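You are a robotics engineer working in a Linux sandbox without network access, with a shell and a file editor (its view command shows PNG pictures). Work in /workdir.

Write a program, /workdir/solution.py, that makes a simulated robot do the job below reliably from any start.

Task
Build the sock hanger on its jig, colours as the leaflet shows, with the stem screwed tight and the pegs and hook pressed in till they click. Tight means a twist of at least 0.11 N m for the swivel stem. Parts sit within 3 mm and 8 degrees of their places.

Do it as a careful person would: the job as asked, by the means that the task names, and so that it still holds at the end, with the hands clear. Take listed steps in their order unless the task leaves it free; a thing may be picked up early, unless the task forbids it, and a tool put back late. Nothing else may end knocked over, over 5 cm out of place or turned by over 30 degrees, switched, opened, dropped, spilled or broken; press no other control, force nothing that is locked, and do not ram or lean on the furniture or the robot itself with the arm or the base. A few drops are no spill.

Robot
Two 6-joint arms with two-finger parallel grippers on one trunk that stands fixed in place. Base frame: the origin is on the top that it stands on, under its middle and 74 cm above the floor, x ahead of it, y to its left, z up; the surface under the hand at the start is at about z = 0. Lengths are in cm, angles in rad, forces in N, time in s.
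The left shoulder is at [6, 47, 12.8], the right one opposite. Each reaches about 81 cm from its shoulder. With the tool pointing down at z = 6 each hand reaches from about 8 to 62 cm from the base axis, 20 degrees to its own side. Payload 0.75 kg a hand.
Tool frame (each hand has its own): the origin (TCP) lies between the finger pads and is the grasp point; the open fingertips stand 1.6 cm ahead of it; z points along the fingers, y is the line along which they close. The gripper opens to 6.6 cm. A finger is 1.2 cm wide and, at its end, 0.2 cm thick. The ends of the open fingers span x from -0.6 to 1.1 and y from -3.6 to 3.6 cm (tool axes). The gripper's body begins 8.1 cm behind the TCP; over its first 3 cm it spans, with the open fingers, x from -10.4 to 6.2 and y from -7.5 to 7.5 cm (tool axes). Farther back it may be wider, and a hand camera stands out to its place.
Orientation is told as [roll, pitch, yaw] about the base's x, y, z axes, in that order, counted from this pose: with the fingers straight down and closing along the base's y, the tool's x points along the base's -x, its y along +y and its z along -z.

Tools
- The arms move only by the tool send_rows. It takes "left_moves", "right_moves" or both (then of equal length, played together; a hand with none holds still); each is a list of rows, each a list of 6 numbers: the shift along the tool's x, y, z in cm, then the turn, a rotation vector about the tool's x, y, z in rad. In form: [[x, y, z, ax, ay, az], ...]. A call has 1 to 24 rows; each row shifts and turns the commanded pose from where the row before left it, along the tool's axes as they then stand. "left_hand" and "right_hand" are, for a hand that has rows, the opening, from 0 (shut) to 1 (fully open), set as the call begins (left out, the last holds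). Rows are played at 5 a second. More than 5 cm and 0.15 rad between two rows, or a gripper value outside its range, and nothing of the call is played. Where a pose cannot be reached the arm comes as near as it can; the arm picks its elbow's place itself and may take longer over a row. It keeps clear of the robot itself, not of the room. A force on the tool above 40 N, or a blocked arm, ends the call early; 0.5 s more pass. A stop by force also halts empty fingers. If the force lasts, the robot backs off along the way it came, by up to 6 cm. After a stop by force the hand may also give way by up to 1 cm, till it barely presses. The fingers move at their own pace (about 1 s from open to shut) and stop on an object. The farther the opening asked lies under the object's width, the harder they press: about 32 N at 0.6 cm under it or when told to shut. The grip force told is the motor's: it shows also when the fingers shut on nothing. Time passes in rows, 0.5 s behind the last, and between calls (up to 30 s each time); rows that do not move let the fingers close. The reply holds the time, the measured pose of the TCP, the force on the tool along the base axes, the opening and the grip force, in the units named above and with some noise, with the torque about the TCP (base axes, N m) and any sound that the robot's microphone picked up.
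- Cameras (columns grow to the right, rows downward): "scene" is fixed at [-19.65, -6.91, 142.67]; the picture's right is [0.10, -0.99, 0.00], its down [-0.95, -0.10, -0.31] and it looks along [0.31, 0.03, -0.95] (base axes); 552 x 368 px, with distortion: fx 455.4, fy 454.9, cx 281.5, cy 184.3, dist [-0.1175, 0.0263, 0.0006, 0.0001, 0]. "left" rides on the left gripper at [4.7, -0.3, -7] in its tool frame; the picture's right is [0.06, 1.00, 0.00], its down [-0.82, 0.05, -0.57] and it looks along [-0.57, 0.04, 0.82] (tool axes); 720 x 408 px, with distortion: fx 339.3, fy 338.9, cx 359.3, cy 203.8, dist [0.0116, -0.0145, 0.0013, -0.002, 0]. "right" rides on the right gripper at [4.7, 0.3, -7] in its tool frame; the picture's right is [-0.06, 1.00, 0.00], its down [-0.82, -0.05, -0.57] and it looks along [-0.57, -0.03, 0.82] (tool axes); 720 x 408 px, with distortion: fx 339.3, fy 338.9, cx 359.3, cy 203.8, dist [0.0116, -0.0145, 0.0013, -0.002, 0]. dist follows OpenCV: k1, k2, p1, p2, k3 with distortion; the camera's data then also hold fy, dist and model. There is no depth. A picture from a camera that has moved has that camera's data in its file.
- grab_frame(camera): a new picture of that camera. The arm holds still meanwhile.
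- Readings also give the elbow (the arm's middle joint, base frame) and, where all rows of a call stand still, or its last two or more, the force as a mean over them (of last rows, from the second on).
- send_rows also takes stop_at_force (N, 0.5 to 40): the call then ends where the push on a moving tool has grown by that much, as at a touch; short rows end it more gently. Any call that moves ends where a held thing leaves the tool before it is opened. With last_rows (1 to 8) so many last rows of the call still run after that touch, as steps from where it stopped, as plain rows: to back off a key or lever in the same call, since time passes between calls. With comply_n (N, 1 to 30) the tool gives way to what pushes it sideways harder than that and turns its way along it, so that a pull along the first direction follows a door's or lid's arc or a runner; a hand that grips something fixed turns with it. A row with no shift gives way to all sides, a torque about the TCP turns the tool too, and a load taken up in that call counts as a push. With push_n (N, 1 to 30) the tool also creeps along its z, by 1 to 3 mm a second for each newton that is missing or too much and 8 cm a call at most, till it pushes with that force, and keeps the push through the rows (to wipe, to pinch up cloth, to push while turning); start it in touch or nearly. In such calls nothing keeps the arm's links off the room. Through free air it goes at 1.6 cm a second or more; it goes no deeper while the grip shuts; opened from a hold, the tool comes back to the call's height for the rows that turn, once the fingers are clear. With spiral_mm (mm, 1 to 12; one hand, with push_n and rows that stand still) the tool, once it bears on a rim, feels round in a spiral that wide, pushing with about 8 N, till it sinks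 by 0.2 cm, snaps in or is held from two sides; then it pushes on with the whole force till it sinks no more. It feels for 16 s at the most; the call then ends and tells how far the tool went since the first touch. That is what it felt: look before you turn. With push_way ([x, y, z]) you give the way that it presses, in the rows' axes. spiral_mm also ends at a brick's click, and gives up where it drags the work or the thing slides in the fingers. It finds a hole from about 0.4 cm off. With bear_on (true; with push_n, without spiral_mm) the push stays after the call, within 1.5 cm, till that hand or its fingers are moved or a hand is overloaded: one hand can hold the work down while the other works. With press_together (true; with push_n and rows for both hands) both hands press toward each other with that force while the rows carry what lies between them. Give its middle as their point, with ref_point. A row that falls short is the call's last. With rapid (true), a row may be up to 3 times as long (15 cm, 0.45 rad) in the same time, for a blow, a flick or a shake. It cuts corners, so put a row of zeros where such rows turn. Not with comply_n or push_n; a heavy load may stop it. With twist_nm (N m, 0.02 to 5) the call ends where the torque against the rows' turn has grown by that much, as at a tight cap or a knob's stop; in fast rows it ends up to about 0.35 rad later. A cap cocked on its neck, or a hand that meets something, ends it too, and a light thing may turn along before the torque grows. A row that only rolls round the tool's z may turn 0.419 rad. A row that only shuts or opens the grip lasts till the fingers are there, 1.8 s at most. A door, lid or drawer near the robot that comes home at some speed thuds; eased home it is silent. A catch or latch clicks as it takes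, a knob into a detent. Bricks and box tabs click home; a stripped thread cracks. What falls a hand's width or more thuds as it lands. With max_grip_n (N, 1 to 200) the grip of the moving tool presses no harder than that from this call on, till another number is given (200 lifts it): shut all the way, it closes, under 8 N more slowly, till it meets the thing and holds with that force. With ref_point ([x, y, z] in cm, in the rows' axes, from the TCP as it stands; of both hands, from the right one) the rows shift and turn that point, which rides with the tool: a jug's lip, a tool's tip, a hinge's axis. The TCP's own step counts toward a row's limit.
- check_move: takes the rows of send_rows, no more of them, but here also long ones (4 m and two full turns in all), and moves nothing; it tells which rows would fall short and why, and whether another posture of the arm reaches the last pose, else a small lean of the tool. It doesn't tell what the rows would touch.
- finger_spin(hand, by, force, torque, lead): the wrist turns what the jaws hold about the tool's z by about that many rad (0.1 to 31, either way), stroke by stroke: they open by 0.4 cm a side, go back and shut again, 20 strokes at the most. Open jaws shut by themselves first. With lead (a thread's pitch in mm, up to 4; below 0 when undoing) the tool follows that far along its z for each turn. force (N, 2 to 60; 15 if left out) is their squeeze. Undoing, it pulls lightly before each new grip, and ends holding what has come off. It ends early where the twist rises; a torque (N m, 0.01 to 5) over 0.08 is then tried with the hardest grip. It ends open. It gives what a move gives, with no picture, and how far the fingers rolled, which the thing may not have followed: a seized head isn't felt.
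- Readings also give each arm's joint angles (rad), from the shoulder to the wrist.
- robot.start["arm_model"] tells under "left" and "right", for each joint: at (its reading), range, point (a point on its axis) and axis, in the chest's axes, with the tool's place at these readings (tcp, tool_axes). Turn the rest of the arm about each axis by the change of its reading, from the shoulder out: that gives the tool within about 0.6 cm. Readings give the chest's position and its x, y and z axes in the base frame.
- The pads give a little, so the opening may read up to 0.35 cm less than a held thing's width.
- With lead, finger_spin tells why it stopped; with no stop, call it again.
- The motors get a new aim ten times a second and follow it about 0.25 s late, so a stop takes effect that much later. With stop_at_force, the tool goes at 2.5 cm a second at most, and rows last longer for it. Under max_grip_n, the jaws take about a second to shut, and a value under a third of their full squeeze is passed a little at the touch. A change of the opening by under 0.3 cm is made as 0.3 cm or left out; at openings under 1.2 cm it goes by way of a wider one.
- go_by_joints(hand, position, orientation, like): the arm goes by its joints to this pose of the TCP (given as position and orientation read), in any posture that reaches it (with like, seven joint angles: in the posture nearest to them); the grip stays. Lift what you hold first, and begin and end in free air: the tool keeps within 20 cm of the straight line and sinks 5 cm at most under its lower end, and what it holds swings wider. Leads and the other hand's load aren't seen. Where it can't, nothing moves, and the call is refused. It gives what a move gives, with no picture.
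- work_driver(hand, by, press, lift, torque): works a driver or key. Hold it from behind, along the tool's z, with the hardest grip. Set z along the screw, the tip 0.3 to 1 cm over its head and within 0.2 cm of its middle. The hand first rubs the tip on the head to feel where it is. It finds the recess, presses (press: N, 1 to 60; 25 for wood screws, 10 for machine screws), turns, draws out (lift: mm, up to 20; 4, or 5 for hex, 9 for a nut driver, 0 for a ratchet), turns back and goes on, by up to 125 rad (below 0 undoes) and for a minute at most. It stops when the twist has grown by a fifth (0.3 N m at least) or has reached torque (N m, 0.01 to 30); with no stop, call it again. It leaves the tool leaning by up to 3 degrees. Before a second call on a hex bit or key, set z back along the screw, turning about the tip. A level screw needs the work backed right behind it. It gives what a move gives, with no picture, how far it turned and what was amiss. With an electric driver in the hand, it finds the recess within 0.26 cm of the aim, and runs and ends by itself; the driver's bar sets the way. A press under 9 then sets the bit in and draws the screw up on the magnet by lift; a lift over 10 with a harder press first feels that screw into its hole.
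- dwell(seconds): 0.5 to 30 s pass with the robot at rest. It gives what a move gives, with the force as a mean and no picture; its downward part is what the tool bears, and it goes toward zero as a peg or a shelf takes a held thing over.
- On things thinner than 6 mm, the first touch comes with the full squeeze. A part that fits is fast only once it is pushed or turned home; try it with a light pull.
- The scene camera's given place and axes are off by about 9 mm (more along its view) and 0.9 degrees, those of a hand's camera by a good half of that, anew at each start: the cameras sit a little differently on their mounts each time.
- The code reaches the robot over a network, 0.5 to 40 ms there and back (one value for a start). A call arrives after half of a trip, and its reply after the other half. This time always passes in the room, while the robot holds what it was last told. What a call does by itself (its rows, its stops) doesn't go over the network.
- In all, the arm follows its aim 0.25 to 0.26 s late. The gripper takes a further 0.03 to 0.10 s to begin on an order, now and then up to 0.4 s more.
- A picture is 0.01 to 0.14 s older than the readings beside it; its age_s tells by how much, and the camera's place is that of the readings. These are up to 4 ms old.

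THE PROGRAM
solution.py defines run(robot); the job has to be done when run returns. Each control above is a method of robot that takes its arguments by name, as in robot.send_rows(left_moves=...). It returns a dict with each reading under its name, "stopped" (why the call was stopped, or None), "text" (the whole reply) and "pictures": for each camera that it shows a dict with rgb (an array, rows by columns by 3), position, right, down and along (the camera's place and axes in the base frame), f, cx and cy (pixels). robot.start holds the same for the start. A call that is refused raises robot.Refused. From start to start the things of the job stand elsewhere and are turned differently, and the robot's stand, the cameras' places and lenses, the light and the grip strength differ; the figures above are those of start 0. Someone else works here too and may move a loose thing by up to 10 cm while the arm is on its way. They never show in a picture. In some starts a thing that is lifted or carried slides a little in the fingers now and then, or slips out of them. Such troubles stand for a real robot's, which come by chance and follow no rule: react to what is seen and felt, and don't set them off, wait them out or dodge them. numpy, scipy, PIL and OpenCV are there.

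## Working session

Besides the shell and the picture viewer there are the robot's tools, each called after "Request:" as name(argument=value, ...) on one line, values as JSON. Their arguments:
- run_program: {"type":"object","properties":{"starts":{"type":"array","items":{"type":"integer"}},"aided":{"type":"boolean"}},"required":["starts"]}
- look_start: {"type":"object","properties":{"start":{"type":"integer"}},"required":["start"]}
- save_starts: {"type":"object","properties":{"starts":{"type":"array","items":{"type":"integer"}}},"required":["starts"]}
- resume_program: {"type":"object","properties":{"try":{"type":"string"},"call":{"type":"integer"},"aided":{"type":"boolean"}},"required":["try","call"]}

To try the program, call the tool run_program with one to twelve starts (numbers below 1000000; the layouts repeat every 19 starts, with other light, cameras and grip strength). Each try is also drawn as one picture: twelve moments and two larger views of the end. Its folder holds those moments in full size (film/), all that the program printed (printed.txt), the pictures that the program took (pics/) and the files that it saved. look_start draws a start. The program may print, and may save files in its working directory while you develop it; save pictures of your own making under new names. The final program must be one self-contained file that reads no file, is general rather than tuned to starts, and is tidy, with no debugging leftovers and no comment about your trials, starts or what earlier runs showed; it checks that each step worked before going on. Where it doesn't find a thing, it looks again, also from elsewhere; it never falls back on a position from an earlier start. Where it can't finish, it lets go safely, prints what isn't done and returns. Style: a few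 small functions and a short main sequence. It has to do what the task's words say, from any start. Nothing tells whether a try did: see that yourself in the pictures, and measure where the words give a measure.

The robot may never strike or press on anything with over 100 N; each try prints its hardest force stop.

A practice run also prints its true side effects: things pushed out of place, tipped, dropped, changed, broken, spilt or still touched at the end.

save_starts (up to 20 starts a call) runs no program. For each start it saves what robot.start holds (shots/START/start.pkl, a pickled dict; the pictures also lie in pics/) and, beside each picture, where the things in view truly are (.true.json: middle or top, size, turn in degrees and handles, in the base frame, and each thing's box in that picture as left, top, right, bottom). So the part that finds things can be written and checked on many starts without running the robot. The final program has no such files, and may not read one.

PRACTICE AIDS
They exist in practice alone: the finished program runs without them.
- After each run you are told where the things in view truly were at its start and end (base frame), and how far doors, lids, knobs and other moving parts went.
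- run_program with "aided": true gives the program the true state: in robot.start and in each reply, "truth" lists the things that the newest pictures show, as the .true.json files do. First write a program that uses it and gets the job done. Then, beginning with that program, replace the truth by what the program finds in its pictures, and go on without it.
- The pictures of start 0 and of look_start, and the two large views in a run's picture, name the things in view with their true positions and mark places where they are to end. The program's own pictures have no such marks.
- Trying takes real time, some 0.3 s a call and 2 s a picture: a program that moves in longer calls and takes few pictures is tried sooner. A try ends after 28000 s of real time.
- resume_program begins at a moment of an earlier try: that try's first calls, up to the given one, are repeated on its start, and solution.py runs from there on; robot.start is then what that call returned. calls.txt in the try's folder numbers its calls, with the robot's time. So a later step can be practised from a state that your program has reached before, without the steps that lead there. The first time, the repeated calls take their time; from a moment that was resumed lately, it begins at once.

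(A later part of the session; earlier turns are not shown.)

Request:
run_program(starts=[131,132,133,134,135,136,137,138,139,140,141,142])

```text
start 131: the program ran to its end; ended at 1828 s after 1020 calls; force stops 0; side effects: none; picture: runs/068_start131/film.png
truly, at the start (base frame, cm): hanging peg middle [37.1, 24.8, 0.8], turned 7.0 degrees; hanging peg middle [13.8, -18.3, 0.8], turned -126.0 degrees; hanging peg middle [47.7, 38.4, 0.8], turned 94.0 degrees; hanging peg middle [16.4, -20.7, 0.8], turned 65.0 degrees; hanging peg middle [28.2, -27.0, 1.0], turned 60.0 degrees; hanging peg middle [33.7, 39.3, 1.1], turned -126.0 degrees; hanging peg middle [41.6, -21.2, 0.9], turned 143.0 degrees; hanging peg middle [20.6, 25.9, 0.8], turned -58.0 degrees; hanging peg middle [42.5, 24.4, 1.0], turned -166.0 degrees; hanging peg middle [21.7, 38.7, 0.8], turned 12.0 degrees; hanging peg middle [47.1, -30.9, 0.8], turned -166.0 degrees; swivel stem middle [42.8, 32.0, 10.5], turned -90.0 degrees; swivel hook middle [37.7, -21.1, 12.1], turned -90.0 degrees; hanger ring middle [36.0, 5.0, 8.9], turned -90.0 degrees; peg stand middle [29.4, -21.1, 4.3], turned -90.0 degrees; peg stand middle [34.5, 32.0, 4.3], turned -90.0 degrees
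truly, at the end (base frame, cm): hanging peg middle [36.0, -6.5, 6.0], turned 169.0 degrees; hanging peg middle [47.5, 4.9, 6.1], turned -108.0 degrees; hanging peg middle [24.5, 5.0, 6.0], turned 172.0 degrees; hanging peg middle [36.1, 16.4, 6.0], turned -104.0 degrees; hanging peg middle [27.9, 13.0, 6.0], turned -110.0 degrees; hanging peg middle [44.2, 13.1, 6.0], turned 86.0 degrees; hanging peg middle [44.1, -3.1, 6.0], turned -171.0 degrees; hanging peg middle [27.9, -3.2, 6.1], turned 80.0 degrees; hanging peg middle [31.7, 0.8, 6.0], turned 169.0 degrees; hanging peg middle [40.2, 9.2, 6.0], turned -105.0 degrees; hanging peg middle [40.3, 0.7, 6.1], turned 92.0 degrees; hanging peg middle [31.8, 9.2, 6.0], turned -72.0 degrees; swivel stem middle [36.0, 4.9, 11.9], turned -113.0 degrees; swivel hook middle [36.0, 4.9, 18.5], turned -113.0 degrees; peg stand middle [34.0, 35.1, 4.3], turned -97.0 degrees; peg stand middle [25.8, -21.0, 4.3], turned -90.0 degrees
Trouble: the yellow peg did not click
The hanger is built.

start 132: the program ran to its end; ended at 1592 s after 830 calls; force stops 0; side effects: none; picture: runs/068_start132/film.png
truly, at the start (base frame, cm): hanging peg middle [35.0, 26.5, 1.0], turned -44.0 degrees; hanging peg middle [29.5, -43.4, 0.8], turned 174.0 degrees; hanging peg middle [43.3, 31.2, 0.8], turned -101.0 degrees; hanging peg middle [38.0, -22.1, 0.8], turned 104.0 degrees; hanging peg middle [20.6, -30.5, 0.8], turned -102.0 degrees; hanging peg middle [29.8, 12.4, 1.0], turned -33.0 degrees; hanging peg middle [51.4, -28.9, 0.8], turned -21.0 degrees; hanging peg middle [16.8, 13.9, 0.8], turned 88.0 degrees; hanging peg middle [19.4, 18.9, 0.8], turned 100.0 degrees; hanging peg middle [19.8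, -19.5, 0.8], turned -110.0 degrees; hanging peg middle [52.0, 12.5, 0.8], turned -59.0 degrees; hanging peg middle [23.9, -41.3, 0.9], turned -101.0 degrees; swivel stem middle [42.6, 18.5, 10.5], turned -94.0 degrees; swivel hook middle [42.8, -32.0, 12.1], turned -90.0 degrees; hanger ring middle [36.0, -5.0, 8.9], turned -90.0 degrees; peg stand middle [34.3, 19.1, 4.3], turned -94.0 degrees
truly, at the end (base frame, cm): hanging peg middle [24.4, -5.1, 6.0], turned 161.0 degrees; hanging peg middle [35.9, 6.5, 6.1], turned -173.0 degrees; hanging peg middle [47.4, -5.1, 6.0], turned 162.0 degrees; hanging peg middle [35.9, -16.5, 6.0], turned -169.0 degrees; hanging peg middle [27.8, -13.3, 6.0], turned -63.0 degrees; hanging peg middle [44.1, -13.2, 6.0], turned 80.0 degrees; hanging peg middle [27.8, 3.0, 6.1], turned -163.0 degrees; hanging peg middle [44.2, 3.0, 6.1], turned 68.0 degrees; hanging peg middle [31.7, -9.3, 6.0], turned 80.0 degrees; hanging peg middle [40.2, -0.8, 6.0], turned -82.0 degrees; hanging peg middle [31.7, -0.8, 6.0], turned 81.0 degrees; hanging peg middle [40.2, -9.4, 6.1], turned -56.0 degrees; swivel stem middle [35.9, -5.1, 11.9], turned -120.0 degrees; swivel hook middle [35.9, -5.1, 18.5], turned -113.0 degrees; peg stand middle [34.5, -32.0, 4.3], turned -90.0 degrees; peg stand middle [33.9, 22.2, 4.3], turned -100.0 degrees
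The hanger is built.

start 133: the program ran to its end; ended at 1776 s after 915 calls; force stops 0; side effects: none; picture: runs/068_start133/film.png
truly, at the start (base frame, cm): hanging peg middle [43.4, 34.9, 0.8], turned -92.0 degrees; hanging peg middle [13.0, -24.4, 0.8], turned -22.0 degrees; hanging peg middle [12.9, 23.8, 0.8], turned -103.0 degrees; hanging peg middle [21.0, -35.3, 0.8], turned 23.0 degrees; hanging peg middle [31.4, -16.2, 0.9], turned -49.0 degrees; hanging peg middle [39.8, 18.0, 0.8], turned 131.0 degrees; hanging peg middle [42.5, -25.7, 0.8], turned 87.0 degrees; hanging peg middle [43.9, 30.4, 0.8], turned -122.0 degrees; hanging peg middle [26.2, 35.1, 0.8], turned -19.0 degrees; hanging peg middle [38.6, -16.4, 0.8], turned -126.0 degrees; hanging peg middle [36.3, 16.3, 0.9], turned -56.0 degrees; hanging peg middle [14.0, -12.8, 0.8], turned -29.0 degrees; swivel stem middle [38.7, 28.0, 10.5], turned -88.0 degrees; swivel hook middle [37.8, -27.0, 12.1], turned -90.0 degrees; hanger ring middle [31.0, 0.0, 8.9], turned -90.0 degrees; peg stand middle [29.5, -27.0, 4.3], turned -90.0 degrees
truly, at the end (base frame, cm): hanging peg middle [42.6, -0.1, 6.1], turned 75.0 degrees; hanging peg middle [31.0, 11.4, 6.0], turned -171.0 degrees; hanging peg middle [19.5, -0.1, 6.0], turned 30.0 degrees; hanging peg middle [31.0, -11.6, 6.0], turned -163.0 degrees; hanging peg middle [22.9, 7.9, 6.1], turned -170.0 degrees; hanging peg middle [22.9, -8.2, 6.1], turned 98.0 degrees; hanging peg middle [39.1, -8.1, 6.0], turned -171.0 degrees; hanging peg middle [39.1, 8.1, 6.0], turned -167.0 degrees; hanging peg middle [35.3, -4.3, 6.1], turned 85.0 degrees; hanging peg middle [35.2, 4.1, 6.1], turned -170.0 degrees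; hanging peg middle [26.8, 4.2, 6.0], turned 73.0 degrees; hanging peg middle [26.8, -4.3, 6.0], turned -74.0 degrees; swivel stem middle [31.0, -0.1, 11.9], turned -105.0 degrees; swivel hook middle [31.0, -0.1, 18.5], turned -110.0 degrees; peg stand middle [30.3, 27.7, 4.3], turned -88.0 degrees; peg stand middle [29.3, -23.8, 4.3], turned -94.0 degrees
The hanger is built.

start 134: the program ran to its end; ended at 1756 s after 971 calls; force stops 0; side effects: none; picture: runs/068_start134/film.png
truly, at the start (base frame, cm): hanging peg middle [21.8, 14.0, 0.8], turned 9.0 degrees; hanging peg middle [18.0, -16.3, 0.8], turned 125.0 degrees; hanging peg middle [36.4, 9.8, 0.8], turned -23.0 degrees; hanging peg middle [35.0, -22.4, 0.8], turned 165.0 degrees; hanging peg middle [11.6, 20.9, 0.8], turned 83.0 degrees; hanging peg middle [44.0, -24.0, 0.8], turned -170.0 degrees; hanging peg middle [17.0, 27.6, 1.0], turned -128.0 degrees; hanging peg middle [52.6, 11.0, 0.8], turned -89.0 degrees; hanging peg middle [19.4, -31.1, 0.8], turned 17.0 degrees; hanging peg middle [31.4, 27.8, 1.0], turned -112.0 degrees; hanging peg middle [38.6, -45.3, 0.8], turned -68.0 degrees; swivel stem middle [32.2, 21.6, 10.5], turned -86.0 degrees; swivel hook middle [42.9, -34.4, 12.1], turned -83.0 degrees; peg stand middle [34.7, -35.3, 4.3], turned -83.0 degrees; hanger ring middle [36.0, -5.0, 8.9], turned -90.0 degrees; peg stand middle [24.0, 21.0, 4.3], turned -86.0 degrees
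truly, at the end (base frame, cm): hanging peg middle [36.0, -16.5, 6.0], turned 170.0 degrees; hanging peg middle [47.5, -5.0, 6.0], turned -170.0 degrees; hanging peg middle [24.5, -5.0, 6.1], turned 74.0 degrees; hanging peg middle [36.0, 6.6, 6.1], turned -168.0 degrees; hanging peg middle [44.0, -13.1, 6.0], turned -102.0 degrees; hanging peg middle [27.9, -13.1, 6.0], turned 100.0 degrees; hanging peg middle [27.9, 3.1, 6.1], turned -145.0 degrees; hanging peg middle [44.1, 3.1, 6.1], turned 166.0 degrees; hanging peg middle [31.7, -0.7, 6.0], turned 168.0 degrees; hanging peg middle [40.3, -9.2, 6.0], turned -106.0 degrees; hanging peg middle [40.2, -0.7, 6.0], turned 166.0 degrees; hanging peg middle [31.7, -9.1, 6.0], turned -170.0 degrees; swivel stem middle [36.0, -5.0, 11.9], turned -117.0 degrees; swivel hook middle [36.0, -5.0, 18.5], turned -113.0 degrees; peg stand middle [33.5, -32.4, 4.3], turned -89.0 degrees; peg stand middle [25.7, 23.9, 4.3], turned -87.0 degrees
Trouble: stopped in row 5 (right hand): the held thing left the tool; the commanded pose is now the measured one
The hanger is built.

start 135: the program ran to its end; ended at 1552 s after 835 calls; force stops 0; side effects: none; picture: runs/068_start135/film.png
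truly, at the start (base frame, cm): hanging peg middle [19.1, 30.2, 0.8], turned -51.0 degrees; hanging peg middle [50.0, -12.6, 0.8], turned 113.0 degrees; hanging peg middle [39.7, 21.1, 0.8], turned -151.0 degrees; hanging peg middle [51.0, -2.9, 0.8], turned -136.0 degrees; hanging peg middle [17.8, -5.3, 0.8], turned 95.0 degrees; hanging peg middle [37.9, 43.5, 0.8], turned 118.0 degrees; hanging peg middle [20.3, -25.2, 0.8], turned 96.0 degrees; hanging peg middle [21.4, 43.5, 0.8], turned 102.0 degrees; hanging peg middle [18.2, 36.6, 0.8], turned -56.0 degrees; hanging peg middle [31.8, -13.4, 1.0], turned -56.0 degrees; hanging peg middle [50.8, 36.4, 0.8], turned -143.0 degrees; hanging peg middle [40.5, -12.0, 0.9], turned -39.0 degrees; swivel stem middle [42.8, 32.0, 10.5], turned -90.0 degrees; swivel hook middle [42.8, -22.0, 12.1], turned -90.0 degrees; hanger ring middle [36.0, 5.0, 8.9], turned -90.0 degrees; peg stand middle [34.5, 32.0, 4.3], turned -90.0 degrees
truly, at the end (base frame, cm): hanging peg middle [36.0, 16.4, 6.0], turned 165.0 degrees; hanging peg middle [47.5, 4.8, 6.1], turned -170.0 degrees; hanging peg middle [24.5, 4.9, 6.0], turned 168.0 degrees; hanging peg middle [36.0, -6.5, 6.0], turned 179.0 degrees; hanging peg middle [44.2, 13.1, 6.0], turned -99.0 degrees; hanging peg middle [27.9, 13.0, 6.0], turned 69.0 degrees; hanging peg middle [44.1, -3.1, 6.0], turned 178.0 degrees; hanging peg middle [27.8, -3.2, 6.0], turned 83.0 degrees; hanging peg middle [31.7, 0.7, 6.0], turned 76.0 degrees; hanging peg middle [40.3, 0.7, 6.1], turned -79.0 degrees; hanging peg middle [40.2, 9.1, 6.0], turned -160.0 degrees; hanging peg middle [31.7, 9.1, 6.0], turned 10.0 degrees; swivel stem middle [36.0, 4.9, 11.9], turned -117.0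 degrees; swivel hook middle [36.0, 4.9, 18.5], turned -118.0 degrees; peg stand middle [34.3, 32.0, 4.3], turned -90.0 degrees; peg stand middle [34.4, -22.2, 4.3], turned -91.0 degrees
The hanger is built.

start 136: the program ran to its end; ended at 1505 s after 812 calls; force stops 0; side effects: none; picture: runs/068_start136/film.png
truly, at the start (base frame, cm): hanging peg middle [34.2, 23.8, 0.8], turned -178.0 degrees; hanging peg middle [18.0, -10.4, 0.9], turned -58.0 degrees; hanging peg middle [19.8, 34.8, 0.8], turned 80.0 degrees; hanging peg middle [27.6, -39.0, 0.8], turned -10.0 degrees; hanging peg middle [37.6, -37.2, 0.8], turned -148.0 degrees; hanging peg middle [48.4, 32.2, 0.8], turned 79.0 degrees; hanging peg middle [23.3, -10.0, 0.9], turned 93.0 degrees; hanging peg middle [23.6, 22.5, 0.9], turned -85.0 degrees; hanging peg middle [31.7, -35.2, 0.9], turned -150.0 degrees; hanging peg middle [18.8, 24.9, 0.8], turned 48.0 degrees; hanging peg middle [21.0, -24.0, 0.8], turned -97.0 degrees; swivel stem middle [42.8, 32.0, 10.5], turned -90.0 degrees; swivel hook middle [45.3, -26.3, 12.1], turned -90.0 degrees; hanger ring middle [36.0, 5.0, 8.9], turned -90.0 degrees; peg stand middle [37.0, -26.3, 4.3], turned -90.0 degrees; peg stand middle [34.5, 32.0, 4.3], turned -90.0 degrees
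truly, at the end (base frame, cm): hanging peg middle [35.9, -6.5, 6.0], turned 168.0 degrees; hanging peg middle [24.4, 5.0, 6.0], turned -79.0 degrees; hanging peg middle [47.5, 4.8, 6.1], turned 166.0 degrees; hanging peg middle [36.0, 16.5, 6.0], turned -109.0 degrees; hanging peg middle [44.2, -3.2, 6.1], turned -80.0 degrees; hanging peg middle [27.8, -3.2, 6.0], turned 171.0 degrees; hanging peg middle [28.0, 13.1, 6.0], turned -78.0 degrees; hanging peg middle [44.2, 13.1, 6.0], turned 101.0 degrees; hanging peg middle [40.2, 0.7, 6.0], turned 165.0 degrees; hanging peg middle [40.2, 9.2, 6.1], turned -103.0 degrees; hanging peg middle [31.8, 9.2, 6.1], turned 80.0 degrees; hanging peg middle [31.7, 0.8, 6.0], turned -159.0 degrees; swivel stem middle [36.0, 5.0, 11.9], turned -179.0 degrees; swivel hook middle [36.0, 5.0, 18.5], turned -114.0 degrees; peg stand middle [33.8, 35.1, 4.3], turned -96.0 degrees; peg stand middle [36.8, -26.3, 4.3], turned -90.0 degrees
The hanger is built.

start 137: the program ran to its end; ended at 3122 s after 1889 calls; force stops 0; side effects: none; picture: runs/068_start137/film.png
truly, at the start (base frame, cm): hanging peg middle [37.9, 43.4, 0.8], turned 147.0 degrees; hanging peg middle [42.4, -33.9, 0.8], turned 4.0 degrees; hanging peg middle [34.5, 22.7, 0.8], turned -177.0 degrees; hanging peg middle [21.2, -31.6, 0.8], turned 136.0 degrees; hanging peg middle [34.8, -33.8, 0.8], turned -131.0 degrees; hanging peg middle [29.4, 27.7, 0.9], turned -21.0 degrees; hanging peg middle [34.1, -11.7, 0.8], turned -23.0 degrees; hanging peg middle [43.3, 24.0, 0.8], turned -119.0 degrees; hanging peg middle [56.5, 32.4, 0.8], turned 64.0 degrees; hanging peg middle [47.9, -10.8, 0.8], turned 180.0 degrees; hanging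 peg middle [55.4, 38.1, 0.8], turned 18.0 degrees; hanging peg middle [39.9, -13.7, 0.8], turned -165.0 degrees; swivel stem middle [48.7, 35.5, 10.5], turned -72.0 degrees; swivel hook middle [42.8, -22.0, 12.1], turned -90.0 degrees; hanger ring middle [36.0, 5.0, 8.9], turned -90.0 degrees; peg stand middle [34.5, -22.0, 4.3], turned -90.0 degrees
truly, at the end (base frame, cm): hanging peg middle [47.6, 4.9, 6.0], turned 107.0 degrees; hanging peg middle [24.6, 4.9, 6.1], turned -145.0 degrees; hanging peg middle [34.5, 22.7, 0.8], turned -177.0 degrees; hanging peg middle [36.1, 16.4, 6.0], turned -147.0 degrees; hanging peg middle [40.3, -43.5, 0.8], turned -135.0 degrees; hanging peg middle [29.1, 27.6, 0.9], turned -119.0 degrees; hanging peg middle [17.3, -6.6, 0.8], turned 46.0 degrees; hanging peg middle [43.3, 24.0, 0.8], turned -119.0 degrees; hanging peg middle [31.7, 9.2, 6.0], turned 69.0 degrees; hanging peg middle [40.2, 9.2, 6.0], turned -157.0 degrees; hanging peg middle [31.7, 0.7, 6.0], turned 70.0 degrees; hanging peg middle [40.2, 0.7, 6.0], turned -155.0 degrees; swivel stem middle [48.1, 35.3, 10.5], turned -94.0 degrees; swivel hook middle [43.3, -24.2, 12.1], turned -83.0 degrees; peg stand middle [40.2, 32.7, 4.3], turned -71.0 degrees; peg stand middle [35.1, -25.2, 4.3], turned -84.0 degrees
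Trouble: something is in the way of the left hand
Trouble: the wood stand is not where it was
Trouble: something is in the way of the left hand
Trouble: the part was not found
Trouble: the part was not found
Trouble: the part was not found
Trouble: the part was not found
Trouble: the part was not found
Trouble: the part was not found
Trouble: the part was not found
Trouble: the part was not found
Not done (given up after 8 tries): white peg, yellow peg, yellow peg, yellow peg, yellow peg, black stem, blue hook

start 138: the program ran to its end; ended at 1550 s after 815 calls; force stops 0; side effects: none; picture: runs/068_start138/film.png
truly, at the start (base frame, cm): hanging peg middle [27.1, 33.8, 0.9], turned -122.0 degrees; hanging peg middle [28.1, -40.9, 0.9], turned -28.0 degrees; hanging peg middle [22.1, 13.0, 0.8], turned 90.0 degrees; hanging peg middle [21.7, -41.3, 0.8], turned 70.0 degrees; hanging peg middle [44.2, -21.9, 0.8], turned -164.0 degrees; hanging peg middle [20.5, 30.8, 0.8], turned 47.0 degrees; hanging peg middle [15.3, -30.8, 0.8], turned 129.0 degrees; hanging peg middle [19.8, 35.9, 0.8], turned 29.0 degrees; hanging peg middle [16.9, 14.2, 0.8], turned 89.0 degrees; hanging peg middle [17.6, -22.8, 0.8], turned 138.0 degrees; hanging peg middle [51.1, 24.8, 0.8], turned 172.0 degrees; hanging peg middle [48.5, -36.0, 0.8], turned 70.0 degrees; swivel stem middle [41.4, 23.2, 10.5], turned -102.0 degrees; swivel hook middle [42.8, -32.0, 12.1], turned -90.0 degrees; peg stand middle [34.5, -32.0, 4.3], turned -90.0 degrees; peg stand middle [33.3, 24.9, 4.3], turned -102.0 degrees
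truly, at the end (base frame, cm): hanging peg middle [35.9, -16.5, 6.0], turned 79.0 degrees; hanging peg middle [36.0, 6.5, 6.0], turned 177.0 degrees; hanging peg middle [47.5, -4.9, 6.1], turned 160.0 degrees; hanging peg middle [24.5, -5.0, 6.0], turned -160.0 degrees; hanging peg middle [27.9, 3.1, 6.1], turned -169.0 degrees; hanging peg middle [44.2, 3.1, 6.0], turned 105.0 degrees; hanging peg middle [44.2, -13.1, 6.0], turned -102.0 degrees; hanging peg middle [28.0, -13.1, 6.0], turned 80.0 degrees; hanging peg middle [40.4, -0.8, 6.0], turned 80.0 degrees; hanging peg middle [31.8, -0.8, 6.0], turned -76.0 degrees; hanging peg middle [31.8, -9.2, 6.0], turned 169.0 degrees; hanging peg middle [40.3, -9.2, 6.0], turned -75.0 degrees; swivel stem middle [36.0, -5.0, 11.9], turned -122.0 degrees; swivel hook middle [36.0, -5.0, 18.5], turned -113.0 degrees; peg stand middle [34.4, -32.0, 4.3], turned -90.0 degrees; peg stand middle [33.1, 24.9, 4.3], turned -102.0 degrees
The hanger is built.

start 139: the program ran to its end; ended at 1502 s after 817 calls; force stops 0; side effects: none; picture: runs/068_start139/film.png
truly, at the start (base frame, cm): hanging peg middle [31.4, 31.9, 1.0], turned -11.0 degrees; hanging peg middle [39.7, -17.2, 0.9], turned 138.0 degrees; hanging peg middle [14.8, -32.9, 0.8], turned -45.0 degrees; hanging peg middle [34.9, -16.1, 0.8], turned -137.0 degrees; hanging peg middle [18.6, 14.3, 0.8], turned -126.0 degrees; hanging peg middle [13.3, -19.8, 0.8], turned 49.0 degrees; hanging peg middle [20.7, 12.9, 0.8], turned 57.0 degrees; hanging peg middle [15.9, 30.3, 0.8], turned -106.0 degrees; hanging peg middle [21.2, -18.5, 1.0], turned -80.0 degrees; hanging peg middle [39.3, 35.3, 0.8], turned 3.0 degrees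; hanging peg middle [47.2, -20.9, 0.8], turned 76.0 degrees; swivel stem middle [41.1, 25.3, 10.5], turned -81.0 degrees; swivel hook middle [39.3, -23.9, 12.1], turned -79.0 degrees; hanger ring middle [31.0, 0.0, 8.9], turned -90.0 degrees; peg stand middle [33.0, 24.0, 4.3], turned -81.0 degrees; peg stand middle [31.1, -25.5, 4.3], turned -79.0 degrees
truly, at the end (base frame, cm): hanging peg middle [30.9, 11.3, 6.1], turned 169.0 degrees; hanging peg middle [30.9, -11.5, 6.1], turned 169.0 degrees; hanging peg middle [42.4, -0.1, 6.0], turned 81.0 degrees; hanging peg middle [19.4, -0.1, 6.0], turned -17.0 degrees; hanging peg middle [39.0, -8.2, 6.0], turned -101.0 degrees; hanging peg middle [22.8, 8.0, 6.0], turned 170.0 degrees; hanging peg middle [39.0, 8.1, 6.0], turned -95.0 degrees; hanging peg middle [22.8, -8.2, 6.0], turned -161.0 degrees; hanging peg middle [26.8, -4.3, 6.0], turned 99.0 degrees; hanging peg middle [35.2, 4.2, 6.0], turned -79.0 degrees; hanging peg middle [26.8, 4.2, 6.0], turned 81.0 degrees; hanging peg middle [35.2, -4.3, 6.0], turned -164.0 degrees; swivel stem middle [30.9, -0.1, 11.9], turned -140.0 degrees; swivel hook middle [30.9, -0.1, 18.5], turned -114.0 degrees; peg stand middle [31.7, -28.6, 4.3], turned -73.0 degrees; peg stand middle [32.8, 24.0, 4.3], turned -80.0 degrees
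The hanger is built.

start 140: the program ran to its end; ended at 1642 s after 896 calls; force stops 0; side effects: none; picture: runs/068_start140/film.png
truly, at the start (base frame, cm): hanging peg middle [24.8, 35.8, 0.8], turned -138.0 degrees; hanging peg middle [39.8, -37.1, 0.8], turned -168.0 degrees; hanging peg middle [47.4, 4.0, 0.8], turned 78.0 degrees; hanging peg middle [29.9, -34.5, 0.9], turned 114.0 degrees; hanging peg middle [19.9, -40.9, 0.8], turned -86.0 degrees; hanging peg middle [16.0, 26.5, 0.8], turned 104.0 degrees; hanging peg middle [13.0, -30.5, 0.8], turned -145.0 degrees; hanging peg middle [22.5, 17.7, 0.8], turned 162.0 degrees; hanging peg middle [32.3, 40.0, 0.8], turned 111.0 degrees; hanging peg middle [12.7, -15.3, 0.8], turned -1.0 degrees; hanging peg middle [42.1, 18.8, 0.8], turned 49.0 degrees; hanging peg middle [32.0, -16.6, 1.4], turned 71.0 degrees; swivel stem middle [37.8, 27.0, 10.5], turned -90.0 degrees; swivel hook middle [42.2, -25.8, 12.1], turned -93.0 degrees; hanger ring middle [31.0, 0.0, 8.9], turned -90.0 degrees; peg stand middle [33.9, -25.3, 4.3], turned -93.0 degrees
truly, at the end (base frame, cm): hanging peg middle [42.5, 0.1, 6.1], turned 171.0 degrees; hanging peg middle [19.4, -0.1, 6.0], turned -85.0 degrees; hanging peg middle [31.0, -11.5, 6.1], turned 163.0 degrees; hanging peg middle [31.0, 11.5, 6.0], turned -162.0 degrees; hanging peg middle [22.9, 8.1, 6.1], turned -80.0 degrees; hanging peg middle [39.2, -8.2, 6.0], turned -101.0 degrees; hanging peg middle [39.1, 8.0, 6.0], turned -169.0 degrees; hanging peg middle [22.8, -8.2, 6.1], turned 81.0 degrees; hanging peg middle [26.7, 4.2, 6.0], turned 71.0 degrees; hanging peg middle [35.3, 4.2, 6.0], turned -74.0 degrees; hanging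 peg middle [26.7, -4.4, 6.0], turned 169.0 degrees; hanging peg middle [35.2, -4.4, 6.1], turned 171.0 degrees; swivel stem middle [31.0, -0.1, 11.9], turned -122.0 degrees; swivel hook middle [31.0, -0.1, 18.5], turned -109.0 degrees; peg stand middle [29.5, 27.0, 4.3], turned -90.0 degrees; peg stand middle [33.7, -25.4, 4.3], turned -93.0 degrees
Trouble: the white peg is not seen in the fingers
The hanger is built.

start 141: the program ran to its end; ended at 2103 s after 1148 calls; force stops 0; side effects: none; picture: runs/068_start141/film.png
truly, at the start (base frame, cm): hanging peg middle [26.9, 24.2, 1.0], turned 64.0 degrees; hanging peg middle [24.0, -14.6, 0.8], turned 0.0 degrees; hanging peg middle [49.6, 32.3, 0.8], turned 150.0 degrees; hanging peg middle [17.0, -15.7, 0.8], turned -112.0 degrees; hanging peg middle [54.1, -7.4, 1.0], turned 46.0 degrees; hanging peg middle [18.5, 38.4, 0.8], turned -109.0 degrees; hanging peg middle [50.7, -4.5, 0.9], turned -159.0 degrees; hanging peg middle [26.5, 39.4, 0.8], turned 0.0 degrees; hanging peg middle [19.1, 20.7, 0.8], turned -97.0 degrees; hanging peg middle [38.8, -34.5, 0.8], turned -125.0 degrees; hanging peg middle [21.2, 30.9, 0.8], turned 90.0 degrees; hanging peg middle [29.8, -11.7, 0.8], turned 5.0 degrees; swivel stem middle [42.8, 32.0, 10.5], turned -90.0 degrees; swivel hook middle [53.9, -16.5, 12.1], turned -85.0 degrees; hanger ring middle [36.0, 5.0, 8.9], turned -90.0 degrees; peg stand middle [34.5, 32.0, 4.3], turned -90.0 degrees
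truly, at the end (base frame, cm): hanging peg middle [47.5, 5.0, 6.0], turned 100.0 degrees; hanging peg middle [36.0, 16.5, 6.0], turned -135.0 degrees; hanging peg middle [35.9, -6.5, 6.0], turned 166.0 degrees; hanging peg middle [24.5, 5.0, 6.0], turned -80.0 degrees; hanging peg middle [44.2, -3.2, 6.1], turned -80.0 degrees; hanging peg middle [44.1, 13.1, 6.0], turned 86.0 degrees; hanging peg middle [27.8, -3.1, 6.0], turned -170.0 degrees; hanging peg middle [27.8, 13.1, 6.1], turned 81.0 degrees; hanging peg middle [31.7, 0.8, 6.1], turned 163.0 degrees; hanging peg middle [40.2, 9.2, 6.1], turned -171.0 degrees; hanging peg middle [40.4, 0.7, 6.1], turned 101.0 degrees; hanging peg middle [31.8, 9.2, 6.0], turned -72.0 degrees; swivel stem middle [36.0, 5.0, 11.9], turned -119.0 degrees; swivel hook middle [36.0, 5.0, 18.5], turned -24.0 degrees; peg stand middle [34.1, 29.0, 4.3], turned -84.0 degrees; peg stand middle [45.1, -20.4, 4.3], turned -79.0 degrees
Trouble: something is in the way of the right hand
Trouble: the blue hook does not go into its seat
The hanger is built.

start 142: the program ran to its end; ended at 1753 s after 949 calls; force stops 0; side effects: none; picture: runs/068_start142/film.png
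truly, at the start (base frame, cm): hanging peg middle [35.9, 33.3, 0.9], turned 34.0 degrees; hanging peg middle [24.9, -44.9, 0.8], turned -49.0 degrees; hanging peg middle [38.0, 16.6, 1.0], turned 69.0 degrees; hanging peg middle [44.1, -46.2, 0.8], turned 41.0 degrees; hanging peg middle [39.6, -44.3, 0.8], turned -23.0 degrees; hanging peg middle [49.5, 22.6, 0.8], turned -72.0 degrees; hanging peg middle [50.8, -30.5, 0.8], turned 125.0 degrees; hanging peg middle [23.3, 13.2, 0.8], turned 123.0 degrees; hanging peg middle [20.7, 32.5, 0.8], turned 2.0 degrees; hanging peg middle [29.9, -46.6, 0.8], turned -34.0 degrees; hanging peg middle [42.0, 12.3, 0.8], turned -160.0 degrees; hanging peg middle [18.9, -34.1, 0.8], turned -36.0 degrees; swivel stem middle [41.3, 23.4, 10.5], turned -89.0 degrees; swivel hook middle [43.7, -36.4, 12.1], turned -95.0 degrees; hanger ring middle [36.0, -5.0, 8.9], turned -90.0 degrees; peg stand middle [35.4, -35.7, 4.3], turned -95.0 degrees
truly, at the end (base frame, cm): hanging peg middle [35.9, 6.4, 6.0], turned -169.0 degrees; hanging peg middle [35.9, -16.6, 6.0], turned -172.0 degrees; hanging peg middle [47.6, -5.0, 6.1], turned 113.0 degrees; hanging peg middle [24.5, -5.1, 6.0], turned -72.0 degrees; hanging peg middle [44.0, -13.2, 6.0], turned -78.0 degrees; hanging peg middle [27.8, -13.2, 6.0], turned 72.0 degrees; hanging peg middle [44.1, 2.9, 6.1], turned -160.0 degrees; hanging peg middle [27.8, 3.0, 6.0], turned 69.0 degrees; hanging peg middle [31.7, -9.3, 6.1], turned 162.0 degrees; hanging peg middle [40.2, -9.3, 6.0], turned -90.0 degrees; hanging peg middle [31.7, -0.7, 6.0], turned 169.0 degrees; hanging peg middle [40.2, -0.8, 6.1], turned -101.0 degrees; swivel stem middle [35.9, -5.1, 11.9], turned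 -123.0 degrees; swivel hook middle [35.9, -5.1, 18.5], turned -112.0 degrees; peg stand middle [35.1, -32.8, 4.3], turned -101.0 degrees; peg stand middle [33.0, 23.5, 4.3], turned -89.0 degrees
Trouble: stopped in row 5 (right hand): the held thing left the tool; the commanded pose is now the measured one
Trouble: stopped in row 6 (right hand): the held thing left the tool; the commanded pose is now the measured one
The hanger is built.
```

```bash
cd /workdir && md5sum solution.py tmp/final_v2.py && wc -l solution.py src/* && ls runs | tail -15 && ls runs/068_start137 && cat runs/068_start137/printed.txt
```

```text
9ab03edd3c86436fad13315bc6dcb01d  solution.py
9ab03edd3c86436fad13315bc6dcb01d  tmp/final_v2.py
  1605 solution.py
   342 src/a_base.py
   232 src/b_vision.py
   158 src/c_things.py
   220 src/d_bench.py
   333 src/e_handling.py
   320 src/f_job.py
  3210 total
065_start130
066_start120
067_start120
068_start131
068_start132
068_start133
068_start134
068_start135
068_start136
068_start137
068_start138
068_start139
068_start140
068_start141
068_start142
calls.txt
film
film.png
pics
printed.txt
solution.py
Trouble: something is in the way of the left hand
Trouble: the wood stand is not where it was
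Trouble: something is in the way of the left hand
Trouble: the part was not found
Trouble: the part was not found
Trouble: the part was not found
Trouble: the part was not found
Trouble: the part was not found
Trouble: the part was not found
Trouble: the part was not found
Trouble: the part was not found
Not done (given up after 8 tries): white peg, yellow peg, yellow peg, yellow peg, yellow peg, black stem, blue hook
```

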